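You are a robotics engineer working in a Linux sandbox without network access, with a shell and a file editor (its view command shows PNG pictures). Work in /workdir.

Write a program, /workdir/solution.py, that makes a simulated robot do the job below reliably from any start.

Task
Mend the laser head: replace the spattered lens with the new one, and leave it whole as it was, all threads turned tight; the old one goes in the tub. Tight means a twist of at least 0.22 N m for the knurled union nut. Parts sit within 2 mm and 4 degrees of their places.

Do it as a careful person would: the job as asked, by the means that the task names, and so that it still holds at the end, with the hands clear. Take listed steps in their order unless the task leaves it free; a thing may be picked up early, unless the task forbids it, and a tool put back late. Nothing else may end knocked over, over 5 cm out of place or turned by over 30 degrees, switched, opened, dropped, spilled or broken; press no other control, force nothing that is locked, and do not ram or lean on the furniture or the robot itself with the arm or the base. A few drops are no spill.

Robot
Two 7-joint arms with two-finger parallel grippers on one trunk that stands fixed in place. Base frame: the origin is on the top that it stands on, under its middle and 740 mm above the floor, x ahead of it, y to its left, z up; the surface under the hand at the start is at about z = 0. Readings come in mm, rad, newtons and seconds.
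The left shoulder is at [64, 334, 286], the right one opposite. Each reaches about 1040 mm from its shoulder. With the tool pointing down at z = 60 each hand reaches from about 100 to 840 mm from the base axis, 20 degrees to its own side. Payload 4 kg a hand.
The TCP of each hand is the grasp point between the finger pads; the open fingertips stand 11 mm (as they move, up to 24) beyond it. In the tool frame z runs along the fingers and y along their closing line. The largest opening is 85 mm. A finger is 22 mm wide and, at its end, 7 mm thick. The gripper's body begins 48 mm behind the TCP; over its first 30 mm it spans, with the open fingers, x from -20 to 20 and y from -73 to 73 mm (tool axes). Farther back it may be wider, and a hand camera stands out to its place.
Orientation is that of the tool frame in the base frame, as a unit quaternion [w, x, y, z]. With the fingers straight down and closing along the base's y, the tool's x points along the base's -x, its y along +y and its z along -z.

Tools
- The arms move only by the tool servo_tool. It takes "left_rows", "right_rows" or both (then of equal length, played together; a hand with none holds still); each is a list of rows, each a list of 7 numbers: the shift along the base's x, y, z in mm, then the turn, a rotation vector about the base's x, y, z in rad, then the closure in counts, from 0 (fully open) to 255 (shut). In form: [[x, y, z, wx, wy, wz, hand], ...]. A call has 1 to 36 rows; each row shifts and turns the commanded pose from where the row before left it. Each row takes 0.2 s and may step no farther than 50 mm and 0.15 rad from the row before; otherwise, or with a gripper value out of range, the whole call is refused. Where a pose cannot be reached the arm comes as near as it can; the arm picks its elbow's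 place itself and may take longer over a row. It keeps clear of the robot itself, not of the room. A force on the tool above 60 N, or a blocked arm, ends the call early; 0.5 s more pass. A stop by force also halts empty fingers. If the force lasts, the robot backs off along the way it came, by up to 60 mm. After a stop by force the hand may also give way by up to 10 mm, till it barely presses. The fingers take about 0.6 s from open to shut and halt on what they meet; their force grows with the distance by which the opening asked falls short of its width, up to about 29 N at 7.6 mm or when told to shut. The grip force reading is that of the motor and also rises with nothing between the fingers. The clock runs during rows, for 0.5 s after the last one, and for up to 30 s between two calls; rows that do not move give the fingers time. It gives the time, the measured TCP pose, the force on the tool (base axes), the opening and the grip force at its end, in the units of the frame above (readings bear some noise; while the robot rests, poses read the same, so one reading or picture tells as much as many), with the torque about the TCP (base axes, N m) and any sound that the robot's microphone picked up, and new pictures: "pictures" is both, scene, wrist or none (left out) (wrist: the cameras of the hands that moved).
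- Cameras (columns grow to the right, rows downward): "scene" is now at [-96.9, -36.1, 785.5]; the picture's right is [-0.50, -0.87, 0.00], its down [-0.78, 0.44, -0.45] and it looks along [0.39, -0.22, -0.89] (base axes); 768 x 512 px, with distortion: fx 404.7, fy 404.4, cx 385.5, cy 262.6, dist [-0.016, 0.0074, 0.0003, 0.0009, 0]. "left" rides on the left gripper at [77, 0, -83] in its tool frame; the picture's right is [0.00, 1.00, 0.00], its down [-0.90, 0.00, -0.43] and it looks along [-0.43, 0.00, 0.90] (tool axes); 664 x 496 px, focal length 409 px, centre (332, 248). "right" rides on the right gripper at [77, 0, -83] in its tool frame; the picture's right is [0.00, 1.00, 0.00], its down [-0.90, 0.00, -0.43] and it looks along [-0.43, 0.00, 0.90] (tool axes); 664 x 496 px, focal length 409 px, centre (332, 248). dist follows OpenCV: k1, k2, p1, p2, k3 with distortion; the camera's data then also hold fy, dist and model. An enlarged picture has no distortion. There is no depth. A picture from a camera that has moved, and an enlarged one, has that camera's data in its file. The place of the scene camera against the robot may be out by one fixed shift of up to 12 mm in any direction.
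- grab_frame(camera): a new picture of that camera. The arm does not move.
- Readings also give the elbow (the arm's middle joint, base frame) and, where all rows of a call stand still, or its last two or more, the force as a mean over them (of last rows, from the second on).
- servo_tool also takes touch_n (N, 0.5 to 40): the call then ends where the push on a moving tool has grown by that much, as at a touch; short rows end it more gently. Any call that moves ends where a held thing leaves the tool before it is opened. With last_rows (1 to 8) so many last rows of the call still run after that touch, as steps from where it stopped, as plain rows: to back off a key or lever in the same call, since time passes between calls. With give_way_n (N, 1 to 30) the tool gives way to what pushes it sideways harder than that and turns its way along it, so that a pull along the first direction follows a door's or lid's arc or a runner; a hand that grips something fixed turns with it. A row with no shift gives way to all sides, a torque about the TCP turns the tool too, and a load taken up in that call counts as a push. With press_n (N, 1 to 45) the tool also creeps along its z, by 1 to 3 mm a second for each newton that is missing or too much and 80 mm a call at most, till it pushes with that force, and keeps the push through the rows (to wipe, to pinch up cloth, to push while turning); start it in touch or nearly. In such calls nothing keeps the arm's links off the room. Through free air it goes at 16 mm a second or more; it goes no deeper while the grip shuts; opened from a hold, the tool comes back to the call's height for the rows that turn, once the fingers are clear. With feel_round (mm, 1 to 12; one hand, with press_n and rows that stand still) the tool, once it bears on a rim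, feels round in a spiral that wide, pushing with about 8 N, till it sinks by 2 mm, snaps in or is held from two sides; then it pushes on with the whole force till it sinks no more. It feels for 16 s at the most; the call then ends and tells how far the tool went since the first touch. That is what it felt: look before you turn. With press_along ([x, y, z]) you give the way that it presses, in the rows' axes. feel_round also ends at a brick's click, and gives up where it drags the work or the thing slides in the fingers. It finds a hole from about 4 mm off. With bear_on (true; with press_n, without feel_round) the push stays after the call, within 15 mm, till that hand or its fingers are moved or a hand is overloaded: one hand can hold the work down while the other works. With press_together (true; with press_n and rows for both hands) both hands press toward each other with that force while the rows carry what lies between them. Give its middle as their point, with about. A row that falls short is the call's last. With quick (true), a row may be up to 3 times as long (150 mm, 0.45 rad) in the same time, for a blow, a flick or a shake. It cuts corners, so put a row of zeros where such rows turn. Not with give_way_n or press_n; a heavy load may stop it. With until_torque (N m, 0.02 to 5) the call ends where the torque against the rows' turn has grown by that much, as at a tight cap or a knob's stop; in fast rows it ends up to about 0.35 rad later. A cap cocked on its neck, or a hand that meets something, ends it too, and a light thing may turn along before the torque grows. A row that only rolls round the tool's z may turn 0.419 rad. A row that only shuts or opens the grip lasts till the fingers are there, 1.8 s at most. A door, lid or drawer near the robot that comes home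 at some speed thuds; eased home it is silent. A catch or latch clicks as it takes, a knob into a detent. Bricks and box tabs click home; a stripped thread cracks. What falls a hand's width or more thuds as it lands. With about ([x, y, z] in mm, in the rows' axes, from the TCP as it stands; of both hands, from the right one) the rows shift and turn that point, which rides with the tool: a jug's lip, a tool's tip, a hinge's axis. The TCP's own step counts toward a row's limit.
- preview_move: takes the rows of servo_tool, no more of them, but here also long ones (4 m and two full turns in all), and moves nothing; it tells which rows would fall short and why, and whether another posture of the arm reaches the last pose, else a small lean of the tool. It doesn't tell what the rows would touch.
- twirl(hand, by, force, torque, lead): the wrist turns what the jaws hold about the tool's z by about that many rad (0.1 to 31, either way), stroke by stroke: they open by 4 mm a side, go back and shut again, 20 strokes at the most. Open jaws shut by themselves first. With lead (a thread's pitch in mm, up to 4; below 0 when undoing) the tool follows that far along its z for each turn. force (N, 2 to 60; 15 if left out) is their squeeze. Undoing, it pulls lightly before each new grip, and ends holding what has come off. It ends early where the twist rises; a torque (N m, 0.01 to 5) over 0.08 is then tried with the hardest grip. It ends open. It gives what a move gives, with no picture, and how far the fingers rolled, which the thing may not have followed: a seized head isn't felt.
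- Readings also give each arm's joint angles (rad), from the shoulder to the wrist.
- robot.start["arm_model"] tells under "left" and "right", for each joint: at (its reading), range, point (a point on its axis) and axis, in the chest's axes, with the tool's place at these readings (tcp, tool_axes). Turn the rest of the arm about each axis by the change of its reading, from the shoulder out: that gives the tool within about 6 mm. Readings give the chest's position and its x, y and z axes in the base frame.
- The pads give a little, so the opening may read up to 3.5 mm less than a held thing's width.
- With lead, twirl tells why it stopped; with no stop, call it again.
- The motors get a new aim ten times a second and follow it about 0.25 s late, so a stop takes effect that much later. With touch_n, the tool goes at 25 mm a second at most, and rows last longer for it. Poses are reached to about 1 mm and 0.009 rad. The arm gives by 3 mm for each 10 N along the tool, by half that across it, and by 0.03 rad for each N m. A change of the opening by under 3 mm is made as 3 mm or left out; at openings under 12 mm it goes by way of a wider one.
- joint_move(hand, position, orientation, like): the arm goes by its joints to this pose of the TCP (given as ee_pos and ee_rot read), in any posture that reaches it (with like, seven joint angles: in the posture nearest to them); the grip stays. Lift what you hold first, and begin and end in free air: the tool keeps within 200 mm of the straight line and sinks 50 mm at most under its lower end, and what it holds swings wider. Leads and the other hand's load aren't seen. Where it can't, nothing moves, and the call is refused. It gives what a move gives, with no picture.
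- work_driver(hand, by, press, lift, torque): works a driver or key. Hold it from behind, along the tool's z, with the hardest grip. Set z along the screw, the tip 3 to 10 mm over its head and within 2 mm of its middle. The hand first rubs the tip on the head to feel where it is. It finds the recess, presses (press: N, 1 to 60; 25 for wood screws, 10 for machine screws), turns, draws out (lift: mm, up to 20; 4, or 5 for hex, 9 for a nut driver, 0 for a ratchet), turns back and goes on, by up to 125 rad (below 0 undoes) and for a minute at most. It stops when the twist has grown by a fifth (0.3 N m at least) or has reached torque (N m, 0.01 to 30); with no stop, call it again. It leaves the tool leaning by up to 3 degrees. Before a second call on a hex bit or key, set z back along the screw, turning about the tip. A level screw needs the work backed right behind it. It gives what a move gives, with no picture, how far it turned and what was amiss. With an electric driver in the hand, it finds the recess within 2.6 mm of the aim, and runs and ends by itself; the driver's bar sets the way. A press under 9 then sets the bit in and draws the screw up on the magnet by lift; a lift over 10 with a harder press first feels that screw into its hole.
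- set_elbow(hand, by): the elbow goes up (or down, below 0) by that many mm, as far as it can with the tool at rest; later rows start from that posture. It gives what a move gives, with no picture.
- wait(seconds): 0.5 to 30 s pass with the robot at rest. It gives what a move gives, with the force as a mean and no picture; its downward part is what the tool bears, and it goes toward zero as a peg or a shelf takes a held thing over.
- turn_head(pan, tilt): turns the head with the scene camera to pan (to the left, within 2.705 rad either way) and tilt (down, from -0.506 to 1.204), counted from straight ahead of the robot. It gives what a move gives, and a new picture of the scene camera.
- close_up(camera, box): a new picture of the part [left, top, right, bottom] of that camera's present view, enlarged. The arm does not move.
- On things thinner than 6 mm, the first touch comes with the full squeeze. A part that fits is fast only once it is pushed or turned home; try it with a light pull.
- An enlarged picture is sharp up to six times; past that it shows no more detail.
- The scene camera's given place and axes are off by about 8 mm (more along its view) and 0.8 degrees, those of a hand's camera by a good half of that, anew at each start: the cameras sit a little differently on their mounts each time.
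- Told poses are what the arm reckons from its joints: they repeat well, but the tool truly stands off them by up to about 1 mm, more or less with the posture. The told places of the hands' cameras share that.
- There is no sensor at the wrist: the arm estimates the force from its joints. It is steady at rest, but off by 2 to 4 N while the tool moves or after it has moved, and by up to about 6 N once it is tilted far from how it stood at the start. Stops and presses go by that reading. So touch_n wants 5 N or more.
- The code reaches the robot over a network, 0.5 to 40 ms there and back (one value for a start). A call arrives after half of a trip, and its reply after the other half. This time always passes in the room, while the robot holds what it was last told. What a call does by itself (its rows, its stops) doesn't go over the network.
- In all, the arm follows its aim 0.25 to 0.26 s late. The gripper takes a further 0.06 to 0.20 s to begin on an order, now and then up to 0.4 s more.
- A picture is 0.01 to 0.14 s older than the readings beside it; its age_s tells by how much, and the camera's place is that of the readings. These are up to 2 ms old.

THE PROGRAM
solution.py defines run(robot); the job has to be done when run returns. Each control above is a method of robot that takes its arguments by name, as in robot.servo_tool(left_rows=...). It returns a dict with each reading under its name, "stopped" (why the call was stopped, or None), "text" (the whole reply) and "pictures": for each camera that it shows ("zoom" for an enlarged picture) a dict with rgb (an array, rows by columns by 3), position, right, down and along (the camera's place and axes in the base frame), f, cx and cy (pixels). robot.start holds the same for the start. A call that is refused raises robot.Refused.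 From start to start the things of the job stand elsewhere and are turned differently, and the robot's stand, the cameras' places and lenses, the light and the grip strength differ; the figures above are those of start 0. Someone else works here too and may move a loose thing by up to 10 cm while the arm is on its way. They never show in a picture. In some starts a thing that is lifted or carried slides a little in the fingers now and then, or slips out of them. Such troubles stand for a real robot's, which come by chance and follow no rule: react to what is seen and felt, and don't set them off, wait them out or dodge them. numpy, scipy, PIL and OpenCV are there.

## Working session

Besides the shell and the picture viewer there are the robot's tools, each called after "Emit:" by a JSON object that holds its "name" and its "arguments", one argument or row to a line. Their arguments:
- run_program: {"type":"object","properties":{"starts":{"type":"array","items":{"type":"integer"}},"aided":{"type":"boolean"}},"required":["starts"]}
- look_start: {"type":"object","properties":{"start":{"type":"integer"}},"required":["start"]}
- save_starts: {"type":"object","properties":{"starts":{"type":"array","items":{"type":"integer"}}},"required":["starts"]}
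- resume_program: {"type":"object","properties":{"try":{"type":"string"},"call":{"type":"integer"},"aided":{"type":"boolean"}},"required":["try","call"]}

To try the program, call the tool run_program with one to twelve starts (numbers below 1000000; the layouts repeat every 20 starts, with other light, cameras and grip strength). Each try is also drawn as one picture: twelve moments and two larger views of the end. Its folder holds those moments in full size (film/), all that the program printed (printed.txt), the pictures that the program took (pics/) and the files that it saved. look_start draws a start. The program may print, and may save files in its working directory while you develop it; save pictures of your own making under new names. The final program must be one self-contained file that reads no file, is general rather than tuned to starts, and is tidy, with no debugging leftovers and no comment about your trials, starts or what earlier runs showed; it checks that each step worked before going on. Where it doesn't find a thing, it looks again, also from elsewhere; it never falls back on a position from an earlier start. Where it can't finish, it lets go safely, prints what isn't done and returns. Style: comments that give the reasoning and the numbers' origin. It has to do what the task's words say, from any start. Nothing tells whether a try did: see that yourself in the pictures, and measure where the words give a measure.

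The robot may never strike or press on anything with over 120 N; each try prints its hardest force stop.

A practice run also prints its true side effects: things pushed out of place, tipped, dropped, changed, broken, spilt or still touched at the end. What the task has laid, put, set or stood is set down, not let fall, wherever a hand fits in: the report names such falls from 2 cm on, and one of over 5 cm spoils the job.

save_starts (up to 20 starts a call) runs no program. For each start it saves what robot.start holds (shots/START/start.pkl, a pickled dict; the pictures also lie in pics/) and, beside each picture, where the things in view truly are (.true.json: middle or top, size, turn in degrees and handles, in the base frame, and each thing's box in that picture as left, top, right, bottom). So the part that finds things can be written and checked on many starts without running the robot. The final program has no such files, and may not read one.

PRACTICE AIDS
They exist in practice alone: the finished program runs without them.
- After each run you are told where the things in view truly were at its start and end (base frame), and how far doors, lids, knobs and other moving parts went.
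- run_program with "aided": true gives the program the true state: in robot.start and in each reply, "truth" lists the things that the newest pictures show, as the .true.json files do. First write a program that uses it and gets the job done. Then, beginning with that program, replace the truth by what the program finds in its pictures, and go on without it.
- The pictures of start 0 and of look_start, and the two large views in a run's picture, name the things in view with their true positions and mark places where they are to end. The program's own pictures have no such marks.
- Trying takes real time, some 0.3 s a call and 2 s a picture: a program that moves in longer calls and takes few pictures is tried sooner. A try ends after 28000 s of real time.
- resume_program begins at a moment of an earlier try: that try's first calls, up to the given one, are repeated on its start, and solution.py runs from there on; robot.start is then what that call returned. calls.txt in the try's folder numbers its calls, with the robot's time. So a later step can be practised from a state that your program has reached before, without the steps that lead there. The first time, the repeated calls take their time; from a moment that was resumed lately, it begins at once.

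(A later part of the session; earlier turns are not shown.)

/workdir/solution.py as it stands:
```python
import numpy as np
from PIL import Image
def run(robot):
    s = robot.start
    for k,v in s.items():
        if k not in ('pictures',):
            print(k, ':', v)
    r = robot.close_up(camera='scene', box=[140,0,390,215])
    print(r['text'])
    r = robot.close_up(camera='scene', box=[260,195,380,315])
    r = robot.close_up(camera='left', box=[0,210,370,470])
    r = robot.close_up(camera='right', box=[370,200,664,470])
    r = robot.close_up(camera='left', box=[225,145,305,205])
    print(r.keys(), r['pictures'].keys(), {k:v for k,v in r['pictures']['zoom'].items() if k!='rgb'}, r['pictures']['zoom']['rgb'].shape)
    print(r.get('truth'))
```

View /tmp/sheet0.png

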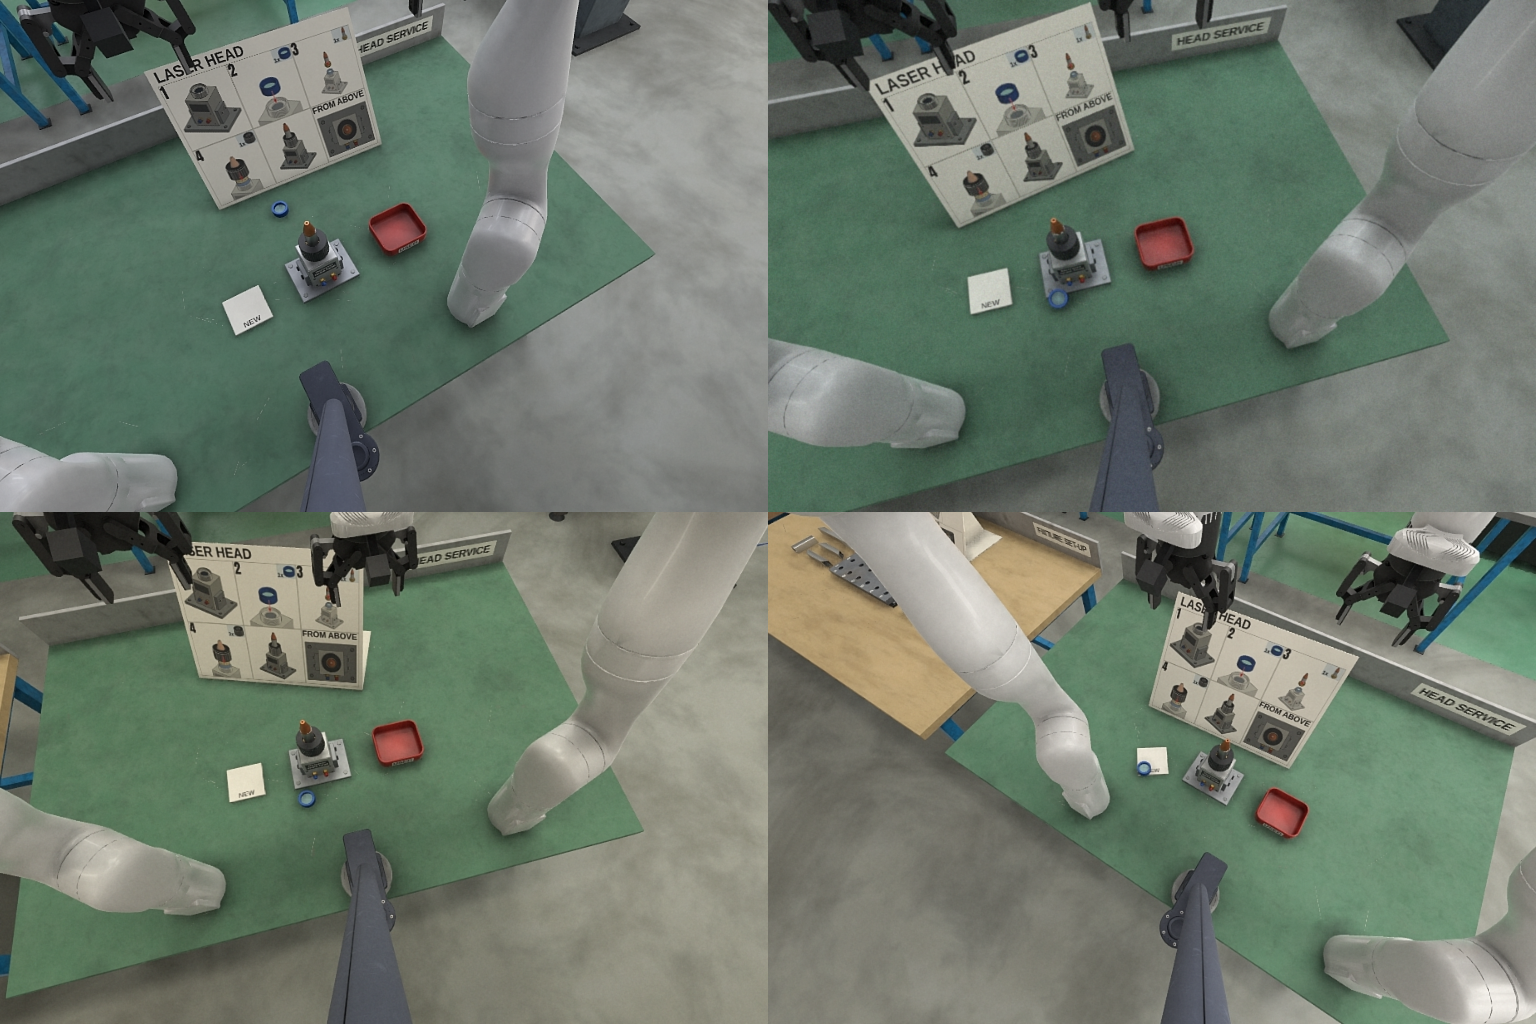

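View /tmp/sheet1.png

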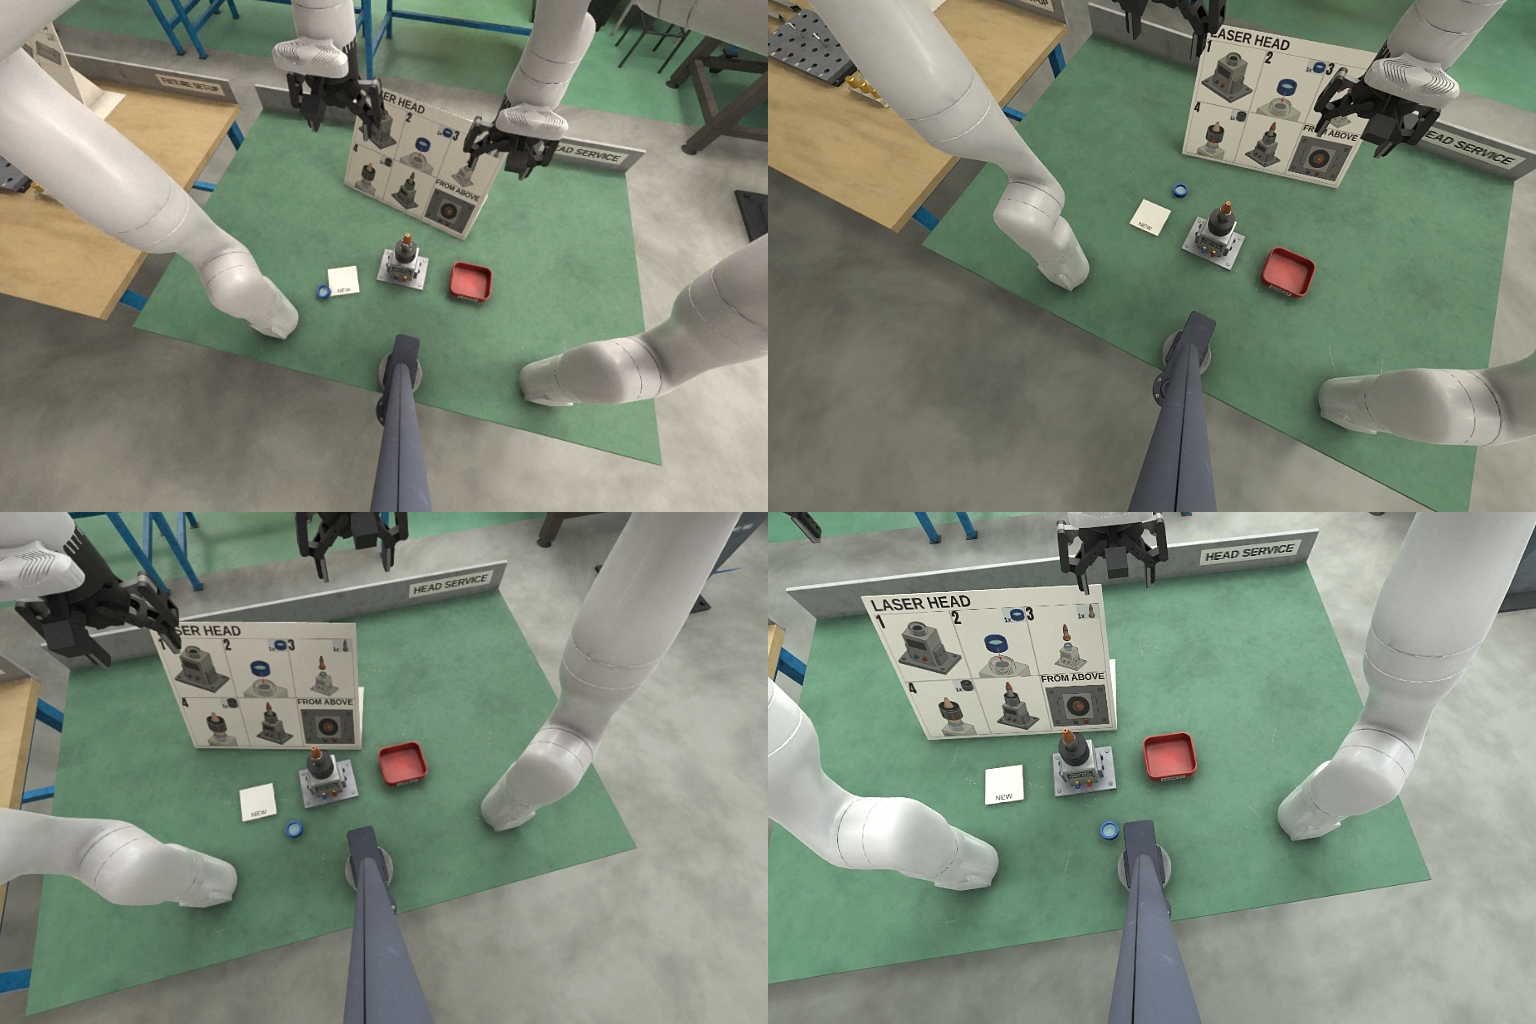

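View /tmp/sheet2.png

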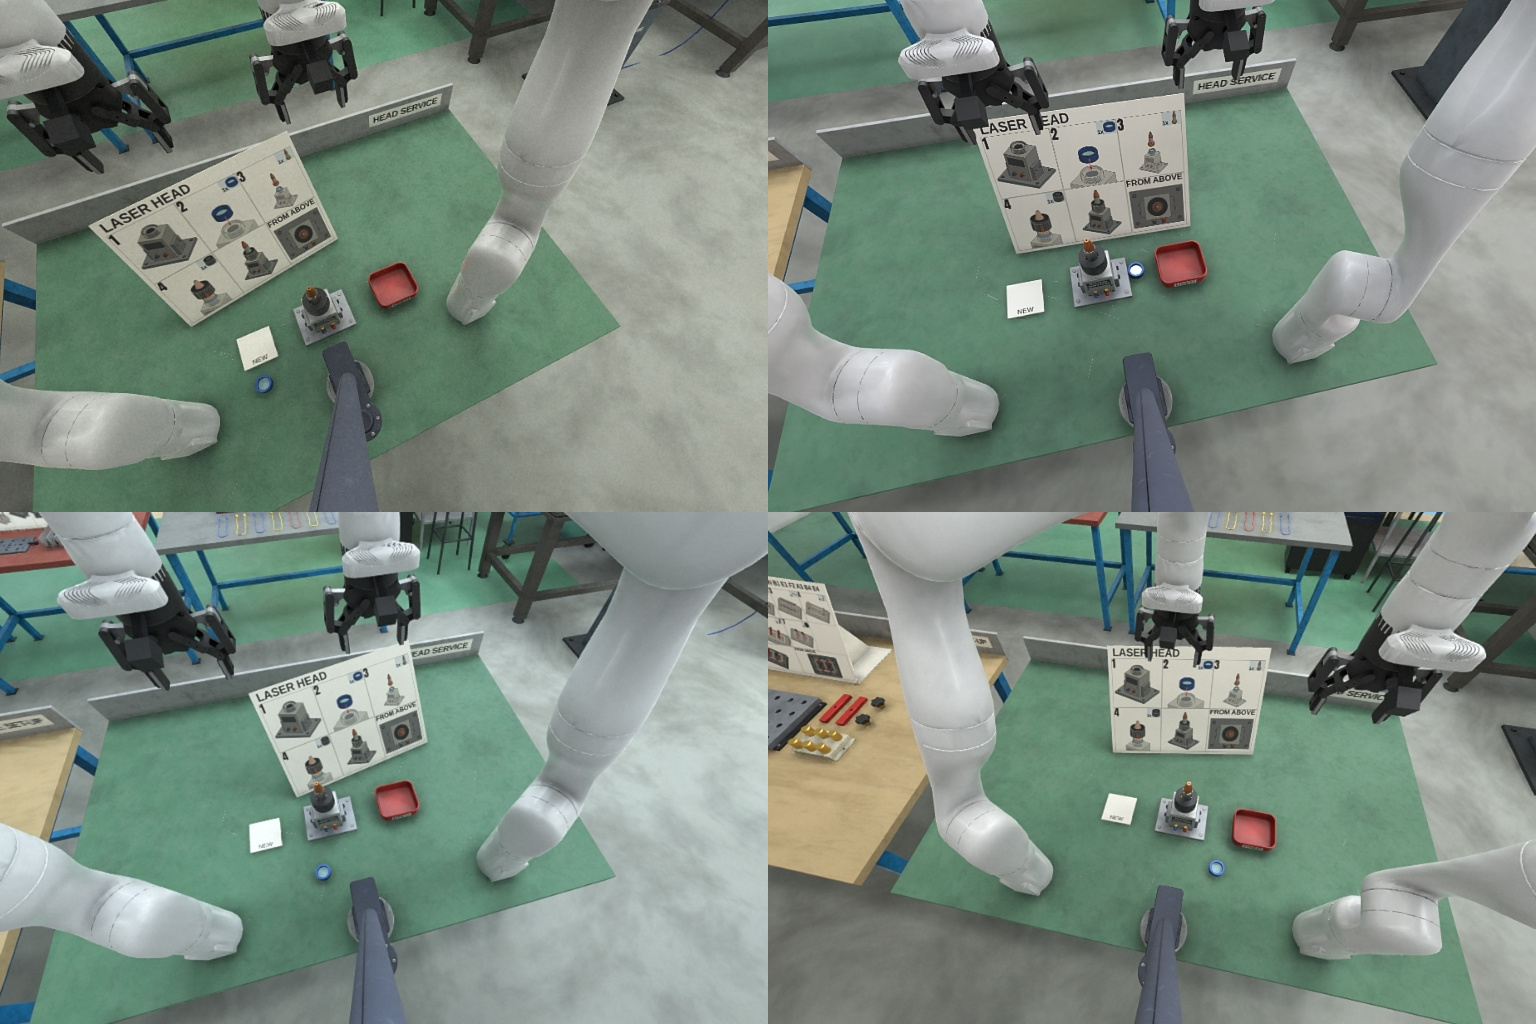

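View /tmp/sheet3.png

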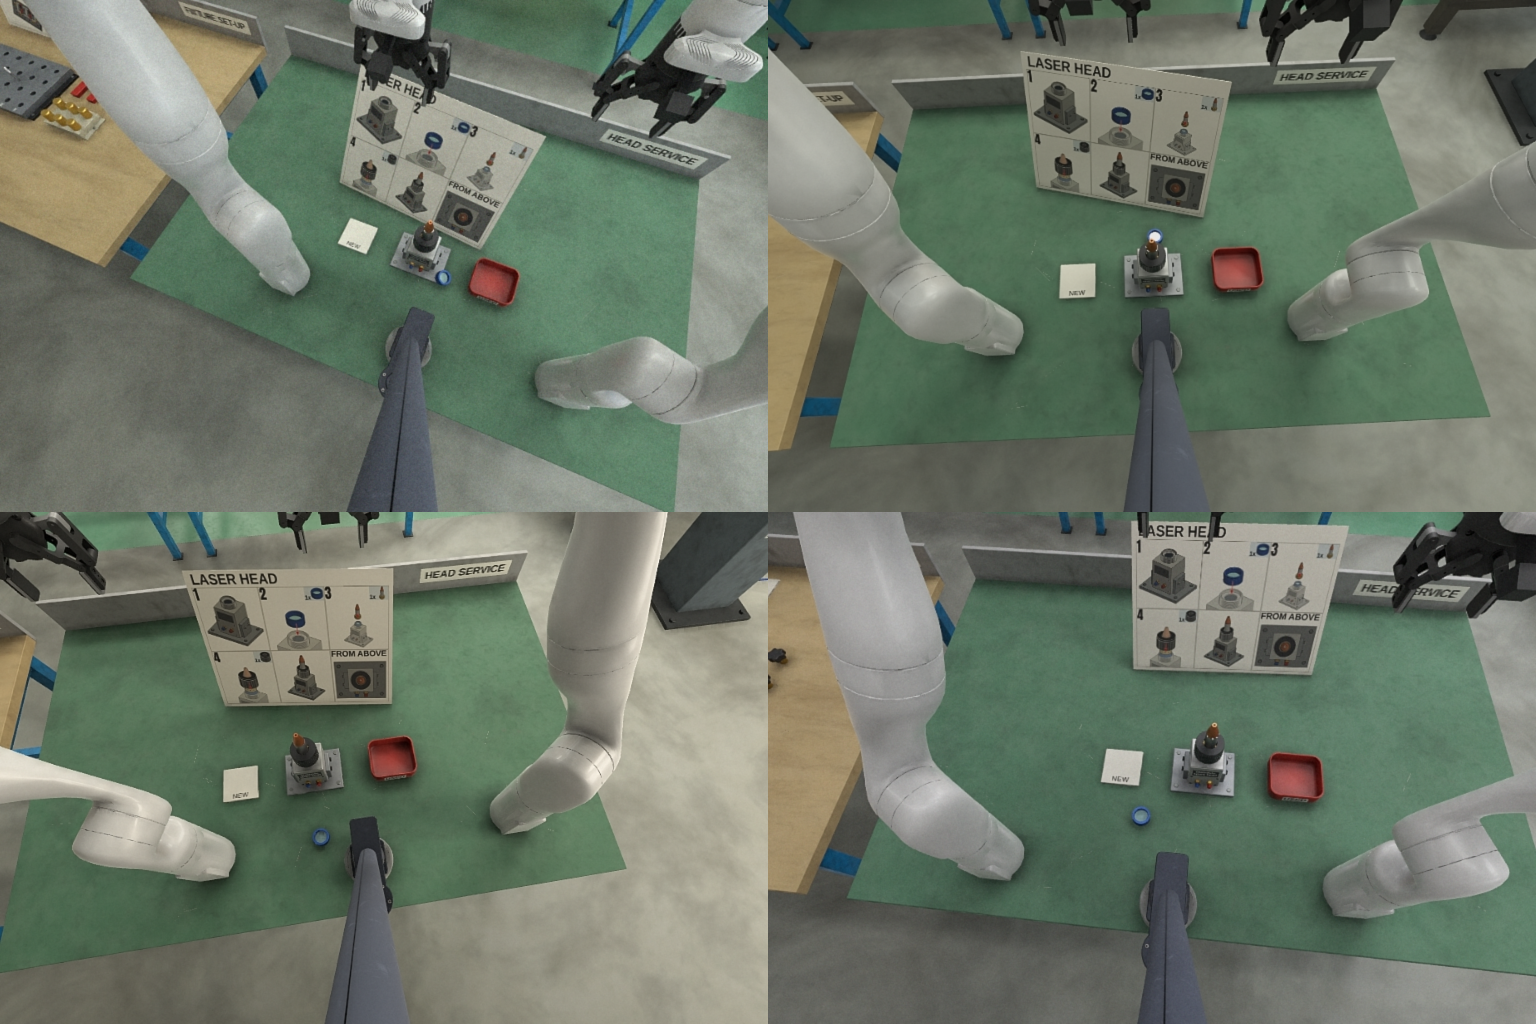

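View /tmp/sheet4.png

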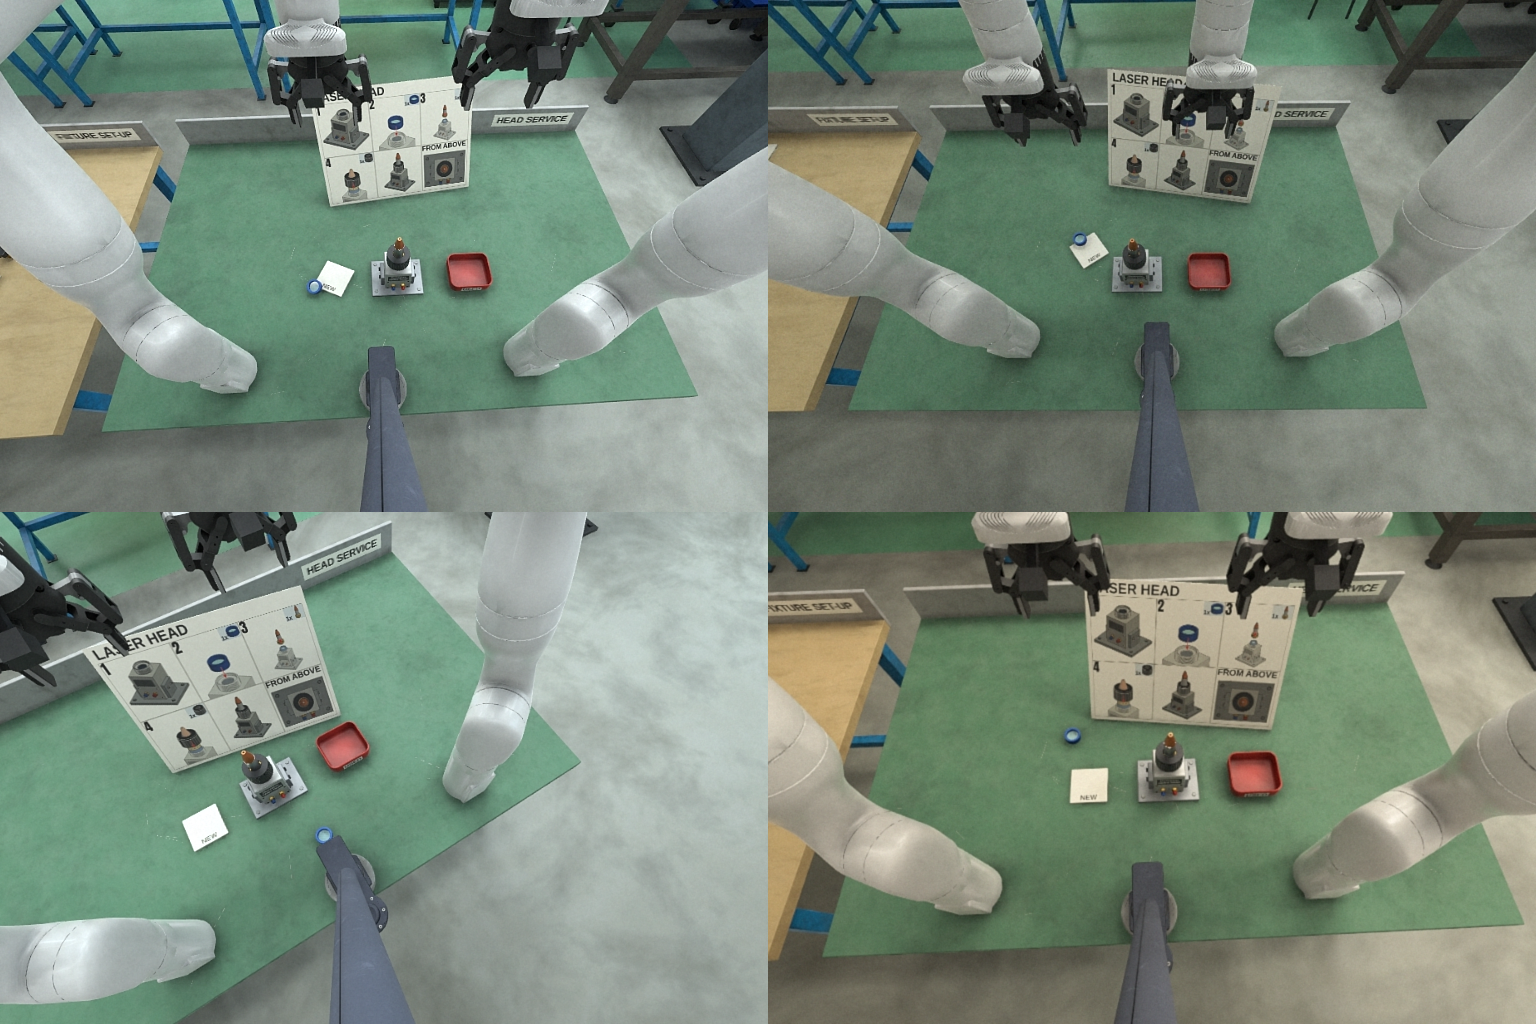

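```bash
mkdir -p /workdir/dev && cd /workdir && cat > dev/base.py <<'EOF'
import numpy as np, cv2, json, pickle
from scipy.spatial.transform import Rotation as Rot

def Rq(q): return Rot.from_quat([q[1],q[2],q[3],q[0]]).as_matrix()
def qR(R):
    q=Rot.from_matrix(R).as_quat(); return [float(q[3]),float(q[0]),float(q[1]),float(q[2])]
R0=np.diag([-1.,1,-1])
def down(yaw): return Rot.from_rotvec([0,0,yaw]).as_matrix()@R0
class Arm:
    def __init__(s,robot,hand):
        s.robot=robot; s.hand=hand; s.r=robot.start; s.g=0
    def upd(s,r):
        if s.hand+'_ee_pos' in r: s.r=r
        return r
    @property
    def p(s): return np.array(s.r[s.hand+'_ee_pos'],float)
    @property
    def R(s): return Rq(s.r[s.hand+'_ee_rot'])
    def show(s,tag=''):
        r=s.r;h=s.hand
        print(tag,'t',r['time_s'],'p',r[h+'_ee_pos'],'rv',np.round(Rot.from_matrix(s.R@R0.T).as_rotvec(),3),'F',r[h+'_ft_force'],'T',r[h+'_ft_torque'],'gap',r[h+'_finger_gap'],'gf',r[h+'_finger_force'],'j',r[h+'_joint angles'],'stop',r['stopped'])
    def rows(s,p=None,R=None,step=45,rstep=0.14,turn=None):
        d=np.zeros(3) if p is None else np.array(p,float)-s.p
        w=np.zeros(3) if R is None else Rot.from_matrix(R@s.R.T).as_rotvec()
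        if turn is not None: w=np.array(turn,float)
        n=max(1,int(np.ceil(max(np.linalg.norm(d)/step,np.linalg.norm(w)/rstep))))
        return [[*map(float,d/n),*map(float,w/n),s.g] for _ in range(n)]
    def servo(s,rows,**kw):
        for i in range(0,len(rows),36):
            r=s.upd(s.robot.servo_tool(**{s.hand+'_rows':rows[i:i+36]},**kw))
            if r['stopped']: break
        return r
    def move(s,p=None,R=None,step=45,rstep=0.14,turn=None,**kw):
        return s.servo(s.rows(p,R,step,rstep,turn),**kw)
    def grip(s,g,n=3,**kw):
        s.g=g
        return s.servo([[0,0,0,0,0,0,g]]*n,**kw)
def truth(r,name):
    for t in r.get('truth',[]):
        if t['name']==name: return t
EOF
cat > dev/e1.py <<'EOF'
def run(robot):
    H=np.array(truth(robot.start,'welding nozzle')['centre']); 
    L=Arm(robot,'left'); A=Arm(robot,'right')
    L.move([350,300,420]); L.show('L')
    r=A.move([H[0],H[1],330],down(0),pictures='wrist'); A.show('above'); print(r['text'])
    r=A.move([H[0],H[1],230],down(0),pictures='wrist'); A.show('above')
    r=A.move([H[0],H[1],170],down(0),pictures='both'); A.show('above')
    r=A.move([H[0],H[1],120],step=3,touch_n=6,pictures='both'); A.show('touch'); print(r['text'])
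    r=A.move(A.p+[0,0,3]); A.show('up')
    r=robot.close_up(camera='scene', box=[230,120,400,290])
    r=A.move([H[0],H[1],260]); A.show('up')
    for yaw in (0.8,1.57,2.4,3.14):
        r=A.move([H[0],H[1],260],down(yaw),pictures='wrist'); A.show('yaw %.2f'%yaw)
    rows=[[0,0,0,0,0,0.1,0]]*30
    print(robot.preview_move(right_rows=rows)['text'])
    rows=[[0,0,0,0,0,-0.1,0]]*36
    print(robot.preview_move(right_rows=rows)['text'])
EOF
cat dev/base.py dev/e1.py > solution.py
```

```text
(no output)
```

Emit:
{"name": "run_program", "arguments": {
  "starts": [0],
  "aided": true
}}

```text
start 0: the program ran to its end; ended at 20 s after 14 calls; force stops 0; side effects: none; picture: runs/003_start0/film.png
truly, at the start (base frame, mm): new lens middle [458.0, -84.0, 8.0], turned 133.0 degrees; welding nozzle middle [275.0, -100.0, 150.0], turned -90.0 degrees; knurled union nut middle [275.0, -100.0, 114.0], turned -90.0 degrees; used tub top [275.0, -285.0, 4.0], turned -90.0 degrees; tub middle [275.0, -285.0, 16.0], turned -90.0 degrees; laser head leaflet middle [618.0, -176.0, 133.0], turned -92.0 degrees
truly, at the end (base frame, mm): new lens middle [458.0, -84.0, 8.0], turned 133.0 degrees; welding nozzle middle [275.0, -100.0, 150.0], turned -90.0 degrees; knurled union nut middle [275.0, -100.0, 114.0], turned -90.0 degrees; used tub top [275.0, -285.0, 4.0], turned -90.0 degrees; optics pad middle [270.0, 70.0, 3.0], turned -90.0 degrees; tub middle [275.0, -285.0, 16.0], turned -90.0 degrees; laser head leaflet middle [618.0, -176.0, 133.0], turned -92.0 degrees
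, 1.946, 2.154, -0.951, 1.576, -2.676] stop None
touch t 11.1 p [275.5, -100.0, 143.3] rv [-0.002  0.     0.008] F [0.8, -0.3, 2.6] T [0.07, 0.2, -0.16] gap 85.1 gf 0.0 j [1.777, 1.107, 1.892, 2.196, -1.014, 1.538, -2.649] stop stopped in row 12 (right hand): the force on the tool changed by as much as was asked; the commanded pose now lies on the row's line, as far along as the tool got
time_s: 11.1
left_ee_pos: [350.6, 299.8, 419.9]
left_ee_rot: [0.0, 0.0, 1.0, 0.0]
left_ft_force: [-1.4, 0.9, 1.3]
left_ft_torque: [-0.08, -0.25, -0.09]
left_finger_gap: 85.1
left_finger_force: 0.0
left_joint angles: [0.433, -0.063, 0.307, 1.555, 0.019, 1.646, 3.018]
left_elbow: [40.2, 345.1, 705.8]
right_ee_pos: [275.5, -100.0, 143.3]
right_ee_rot: [0.0, -0.004, 1.0, -0.001]
right_ft_force: [0.8, -0.3, 2.6]
right_ft_torque: [0.07, 0.2, -0.16]
right_finger_gap: 85.1
right_finger_force: 0.0
right_joint angles: [1.777, 1.107, 1.892, 2.196, -1.014, 1.538, -2.649]
right_elbow: [-3.9, 44.0, 468.9]
right joints allow a turn about the tool's z of: [0.524, -6.283]
chest position: [-0.1, -0.2, 285.8]
chest axes: [[1.0, 0.0, 0.0], [0.0, 1.0, 0.0], [0.0, 0.0, 1.0]]
head pan, tilt: [-0.518, 1.107]
stopped in row 12 (right hand): the force on the tool changed by as much as was asked; the commanded pose now lies on the row's line, as far along as the tool got
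up t 11.9 p [275.4, -100.3, 146.6] rv [0.    0.    0.008] F [-1.8, -0.4, 0.6] T [0.17, -0.16, -0.07] gap 85.1 gf 0.0 j [1.778, 1.101, 1.899, 2.192, -1.005, 1.541, -2.651] stop None
up t 13.0 p [274.8, -100.6, 259.7] rv [ 0.    -0.002  0.008] F [-0.2, -0.5, 0.3] T [0.18, 0.14, -0.06] gap 85.1 gf 0.0 j [1.847, 0.944, 2.098, 1.972, -0.787, 1.714, -2.773] stop None
yaw 0.80 t 14.7 p [275.0, -98.8, 259.8] rv [0.002 0.004 0.797] F [-0.9, 0.0, -0.5] T [0.0, -0.18, -0.16] gap 85.1 gf 0.2 j [1.944, 0.759, 1.953, 1.967, -0.693, 1.532, -2.175] stop None
yaw 1.57 t 16.5 p [274.6, -100.5, 260.5] rv [-0.002 -0.002  1.572] F [0.8, -0.9, -1.4] T [0.32, 0.15, -0.02] gap 85.1 gf 0.0 j [2.046, 0.557, 1.826, 1.974, -0.552, 1.356, -1.618] stop None
yaw 2.40 t 18.2 p [275.1, -100.0, 259.5] rv [0.008 0.003 2.399] F [-0.1, -1.0, -0.6] T [0.06, -0.03, -0.1] gap 85.1 gf 0.0 j [2.08, 0.321, 1.613, 1.97, -0.347, 1.211, -1.08] stop None
yaw 3.14 t 19.9 p [275.2, -100.3, 260.7] rv [-0.   -0.   -3.14] F [-0.7, 0.1, 0.9] T [0.07, -0.03, -0.2] gap 85.1 gf 0.0 j [2.021, 0.157, 1.384, 1.97, -0.171, 1.147, -0.567] stop None
every row is in reach
every row is in reach
```

```bash
cd /workdir && ls runs/003_start0/pics; grep -E "^(above|touch|L)" runs/003_start0/printed.txt; cat > /tmp/m.py <<'EOF'
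import sys
from PIL import Image
import numpy as np
out=sys.argv[1]; cols=int(sys.argv[2]); fs=sys.argv[3:]
ims=[Image.open(f).convert('RGB') for f in fs]
w=max(i.width for i in ims); h=max(i.height for i in ims)
rows=(len(ims)+cols-1)//cols
S=Image.new('RGB',(w*cols,h*rows))
for k,i in enumerate(ims): S.paste(i,((k%cols)*w,(k//cols)*h))
if S.width>1600: S=S.resize((1600,int(S.height*1600/S.width)),Image.LANCZOS)
S.save(out)
EOF
cp /tmp/m.py dev/m.py; python3 dev/m.py /tmp/a.png 2 $(ls runs/003_start0/pics/*.png | grep -v 000_ | head -8 | grep -v scene)
```

```text
000_left.json
000_left.png
000_right.json
000_right.png
000_scene.json
000_scene.png
002_right.json
002_right.png
004_right.json
004_right.png
005_right.json
005_right.png
005_scene.json
005_scene.png
006_right.json
006_right.png
006_scene.json
006_scene.png
008_zoom.json
008_zoom.png
010_right.json
010_right.png
011_right.json
011_right.png
013_right.json
013_right.png
014_right.json
014_right.png
L t 2.7 p [350.7, 299.8, 419.9] rv [0. 0. 0.] F [-1.4, 0.9, 1.2] T [-0.06, -0.22, -0.09] gap 85.1 gf 0.0 j [0.433, -0.063, 0.307, 1.555, 0.019, 1.646, 3.018] stop None
above t 6.1 p [274.6, -99.9, 330.3] rv [-0.004 -0.004  0.002] F [0.2, -0.8, 1.4] T [0.07, 0.16, -0.04] gap 85.1 gf 0.0 j [1.854, 0.871, 2.185, 1.792, -0.709, 1.861, -2.836] stop None
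above t 7.3 p [275.6, -99.5, 229.4] rv [ 0.004  0.006 -0.006] F [0.7, 1.1, 0.4] T [-0.07, 0.07, -0.01] gap 85.1 gf 0.0 j [1.82, 0.988, 2.051, 2.037, -0.84, 1.674, -2.747] stop None
above t 8.2 p [275.6, -100.8, 169.6] rv [-0.002  0.002  0.006] F [-0.4, -0.3, 2.4] T [0.13, -0.03, -0.11] gap 85.1 gf 0.1 j [1.791, 1.068, 1.946, 2.154, -0.951, 1.576, -2.676] stop None
touch t 11.1 p [275.5, -100.0, 143.3] rv [-0.002  0.     0.008] F [0.8, -0.3, 2.6] T [0.07, 0.2, -0.16] gap 85.1 gf 0.0 j [1.777, 1.107, 1.892, 2.196, -1.014, 1.538, -2.649] stop stopped in row 12 (right hand): the force on the tool changed by as much as was asked; the commanded pose now lies on the row's line, as far along as the tool got
```

View /tmp/a.png

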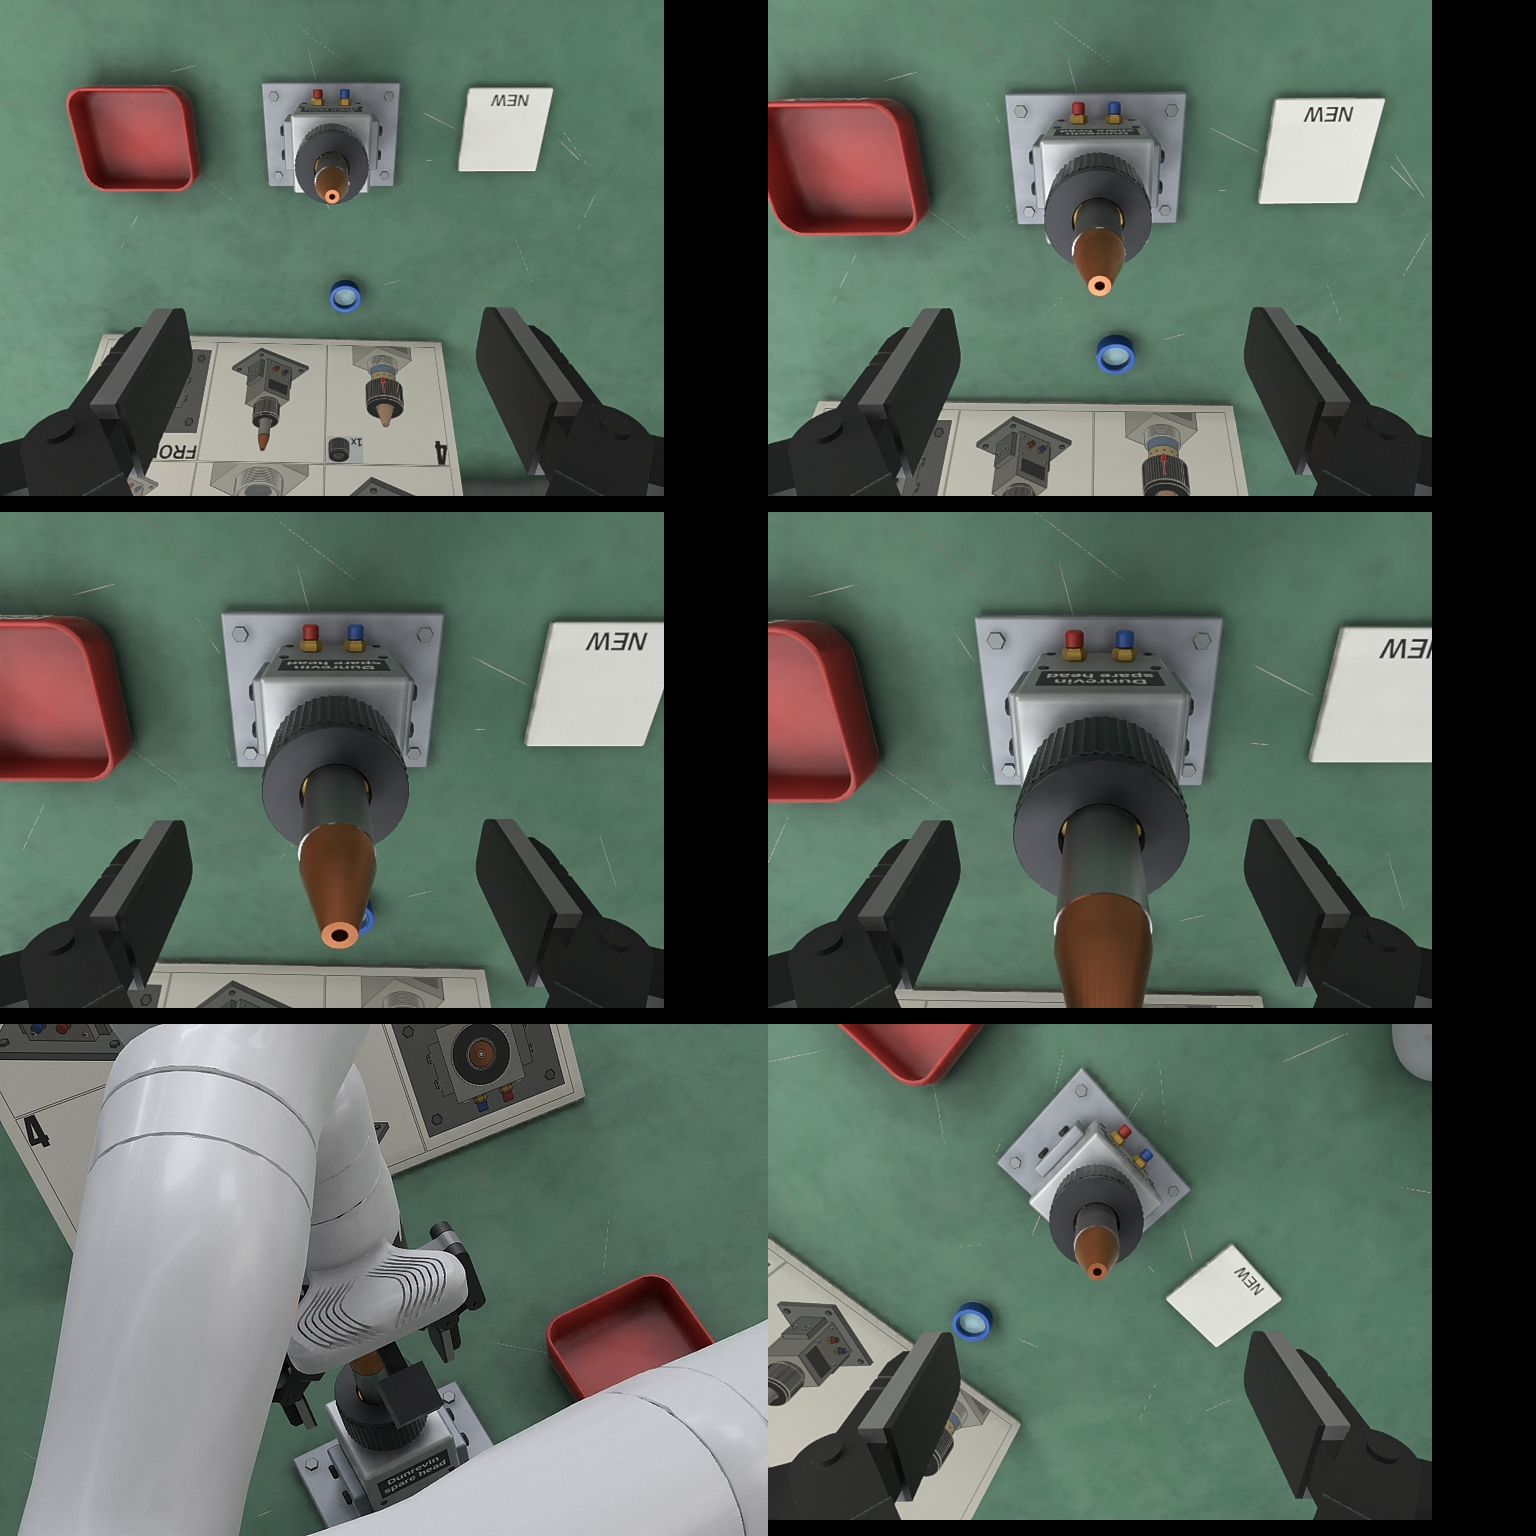

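```bash
cd /workdir && cat > dev/e2.py <<'EOF'
def tr(r,names=('knurled union nut','welding nozzle','spattered lens','new lens')):
    for n in names:
        t=truth(r,n)
        if t: print('    T',n,t['centre'],t['yaw'],t['tilt'],t['foot_top_z'])
def run(robot):
    H=np.array(truth(robot.start,'welding nozzle')['centre']); 
    L=Arm(robot,'left'); A=Arm(robot,'right')
    L.move([350,300,420]); L.show('L')
    A.move([H[0],H[1],330],down(0)); 
    r=A.move([H[0],H[1],230],turn=[0,0,2.4]); A.show('above')
    r=A.move([H[0],H[1],160],down(2.4)); A.show('above')
    r=A.move([H[0],H[1],146],down(2.4),step=5); A.show('at')
    r=A.grip(150,4,pictures='wrist'); A.show('grip'); tr(r)
    for k in range(8):
        r=A.upd(robot.twirl(hand='right',by=-3.0,force=30)); A.show('twirl'); print([l for l in r['text'].split('\n') if not l.startswith(('left','right_','chest','head'))])
        r=robot.grab_frame(camera='right'); tr(r)
        if A.r['right_finger_gap']<55: break
    print(A.r['text'])
EOF
cat dev/base.py dev/e2.py > solution.py
```

```text
(no output)
```

Emit:
{"name": "run_program", "arguments": {
  "starts": [0],
  "aided": true
}}

```text
start 0: the program ran to its end; ended at 185 s after 22 calls; force stops 0; side effects: none; picture: runs/004_start0/film.png
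truly, at the start (base frame, mm): new lens middle [458.0, -84.0, 8.0], turned 133.0 degrees; welding nozzle middle [275.0, -100.0, 150.0], turned -90.0 degrees; knurled union nut middle [275.0, -100.0, 114.0], turned -90.0 degrees; used tub top [275.0, -285.0, 4.0], turned -90.0 degrees; tub middle [275.0, -285.0, 16.0], turned -90.0 degrees; laser head leaflet middle [618.0, -176.0, 133.0], turned -92.0 degrees
truly, at the end (base frame, mm): new lens middle [458.0, -84.0, 8.0], turned 133.0 degrees; welding nozzle middle [275.0, -100.0, 150.0], turned -90.0 degrees; knurled union nut middle [275.0, -100.0, 120.0], turned -152.0 degrees; used tub top [275.0, -285.0, 4.0], turned -90.0 degrees; optics pad middle [270.0, 70.0, 3.0], turned -90.0 degrees; tub middle [275.0, -285.0, 16.0], turned -90.0 degrees; laser head leaflet middle [618.0, -176.0, 133.0], turned -92.0 degrees
T [0.22, 0.06, -0.02] gap 63.9 gf 0.1 j [-0.129, 0.906, -1.611, 2.131, 0.967, 1.257, 2.922] stop None
['time_s: 111.2', 'fingers rolled: -3.002', 'strokes: 3']
    T knurled union nut [275.0, -100.0, 117.0] 52.0 0 [100.0, 135.0]
    T welding nozzle [275.0, -100.0, 150.0] -90.0 0 [108.0, 192.0]
    T new lens [458.0, -84.0, 8.0] 133.0 0 [0.0, 15.0]
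twirl t 135.6 p [274.2, -100.2, 151.9] rv [0.018 0.007 1.559] F [-0.3, 0.1, 0.7] T [-0.02, -0.01, -0.05] gap 63.9 gf 0.1 j [-0.136, 0.876, -1.581, 2.124, 0.937, 1.223, 2.822] stop None
['time_s: 135.6', 'fingers rolled: -3.002', 'strokes: 3']
    T knurled union nut [275.0, -100.0, 118.0] -137.0 0 [101.0, 136.0]
    T welding nozzle [275.0, -100.0, 150.0] -90.0 0 [108.0, 192.0]
    T new lens [458.0, -84.0, 8.0] 133.0 0 [0.0, 15.0]
twirl t 160.6 p [274.2, -100.0, 153.1] rv [0.013 0.013 1.426] F [0.0, -1.5, -0.3] T [0.23, -0.15, -0.19] gap 63.9 gf 0.1 j [-0.134, 0.881, -1.587, 2.119, 0.934, 1.236, 2.688] stop None
['time_s: 160.6', 'fingers rolled: -3.002', 'strokes: 3']
    T knurled union nut [275.0, -100.0, 119.0] 36.0 0 [101.0, 136.0]
    T welding nozzle [275.0, -100.0, 150.0] -90.0 0 [108.0, 192.0]
    T new lens [458.0, -84.0, 8.0] 133.0 0 [0.0, 15.0]
twirl t 185.2 p [274.2, -99.9, 153.3] rv [0.009 0.017 1.281] F [-0.5, 0.1, 0.0] T [0.13, 0.03, -0.04] gap 63.9 gf 0.1 j [-0.126, 0.888, -1.59, 2.112, 0.935, 1.251, 2.538] stop None
['time_s: 185.2', 'fingers rolled: -3.002', 'strokes: 3']
    T knurled union nut [275.0, -100.0, 120.0] -152.0 0 [102.0, 137.0]
    T welding nozzle [275.0, -100.0, 150.0] -90.0 0 [108.0, 192.0]
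    T new lens [458.0, -84.0, 8.0] 133.0 0 [0.0, 15.0]
time_s: 185.2
left_ee_pos: [350.9, 298.9, 420.0]
left_ee_rot: [0.0, 0.0, 1.0, 0.0]
left_ft_force: [-1.5, 0.7, 1.6]
left_mean force: [-1.57, 0.65, 1.55]
left_ft_torque: [0.03, -0.15, -0.11]
left_finger_gap: 85.1
left_finger_force: 0.2
left_joint angles: [0.433, -0.061, 0.305, 1.553, 0.019, 1.646, 3.016]
left_elbow: [40.9, 345.2, 706.2]
right_ee_pos: [274.2, -99.9, 153.3]
right_ee_rot: [-0.008, -0.598, 0.802, 0.004]
right_ft_force: [-0.5, 0.1, 0.0]
right_mean force: [-0.45, -0.14, 0.05]
right_ft_torque: [0.13, 0.03, -0.04]
right_finger_gap: 63.9
right_finger_force: 0.1
right_joint angles: [-0.126, 0.888, -1.59, 2.112, 0.935, 1.251, 2.538]
right_elbow: [378.2, -381.9, 555.9]
chest position: [-0.1, -0.2, 285.8]
chest axes: [[1.0, 0.0, 0.0], [0.0, 1.0, 0.0], [0.0, 0.0, 1.0]]
head pan, tilt: [-0.518, 1.107]
fingers rolled: -3.002
strokes: 3
```

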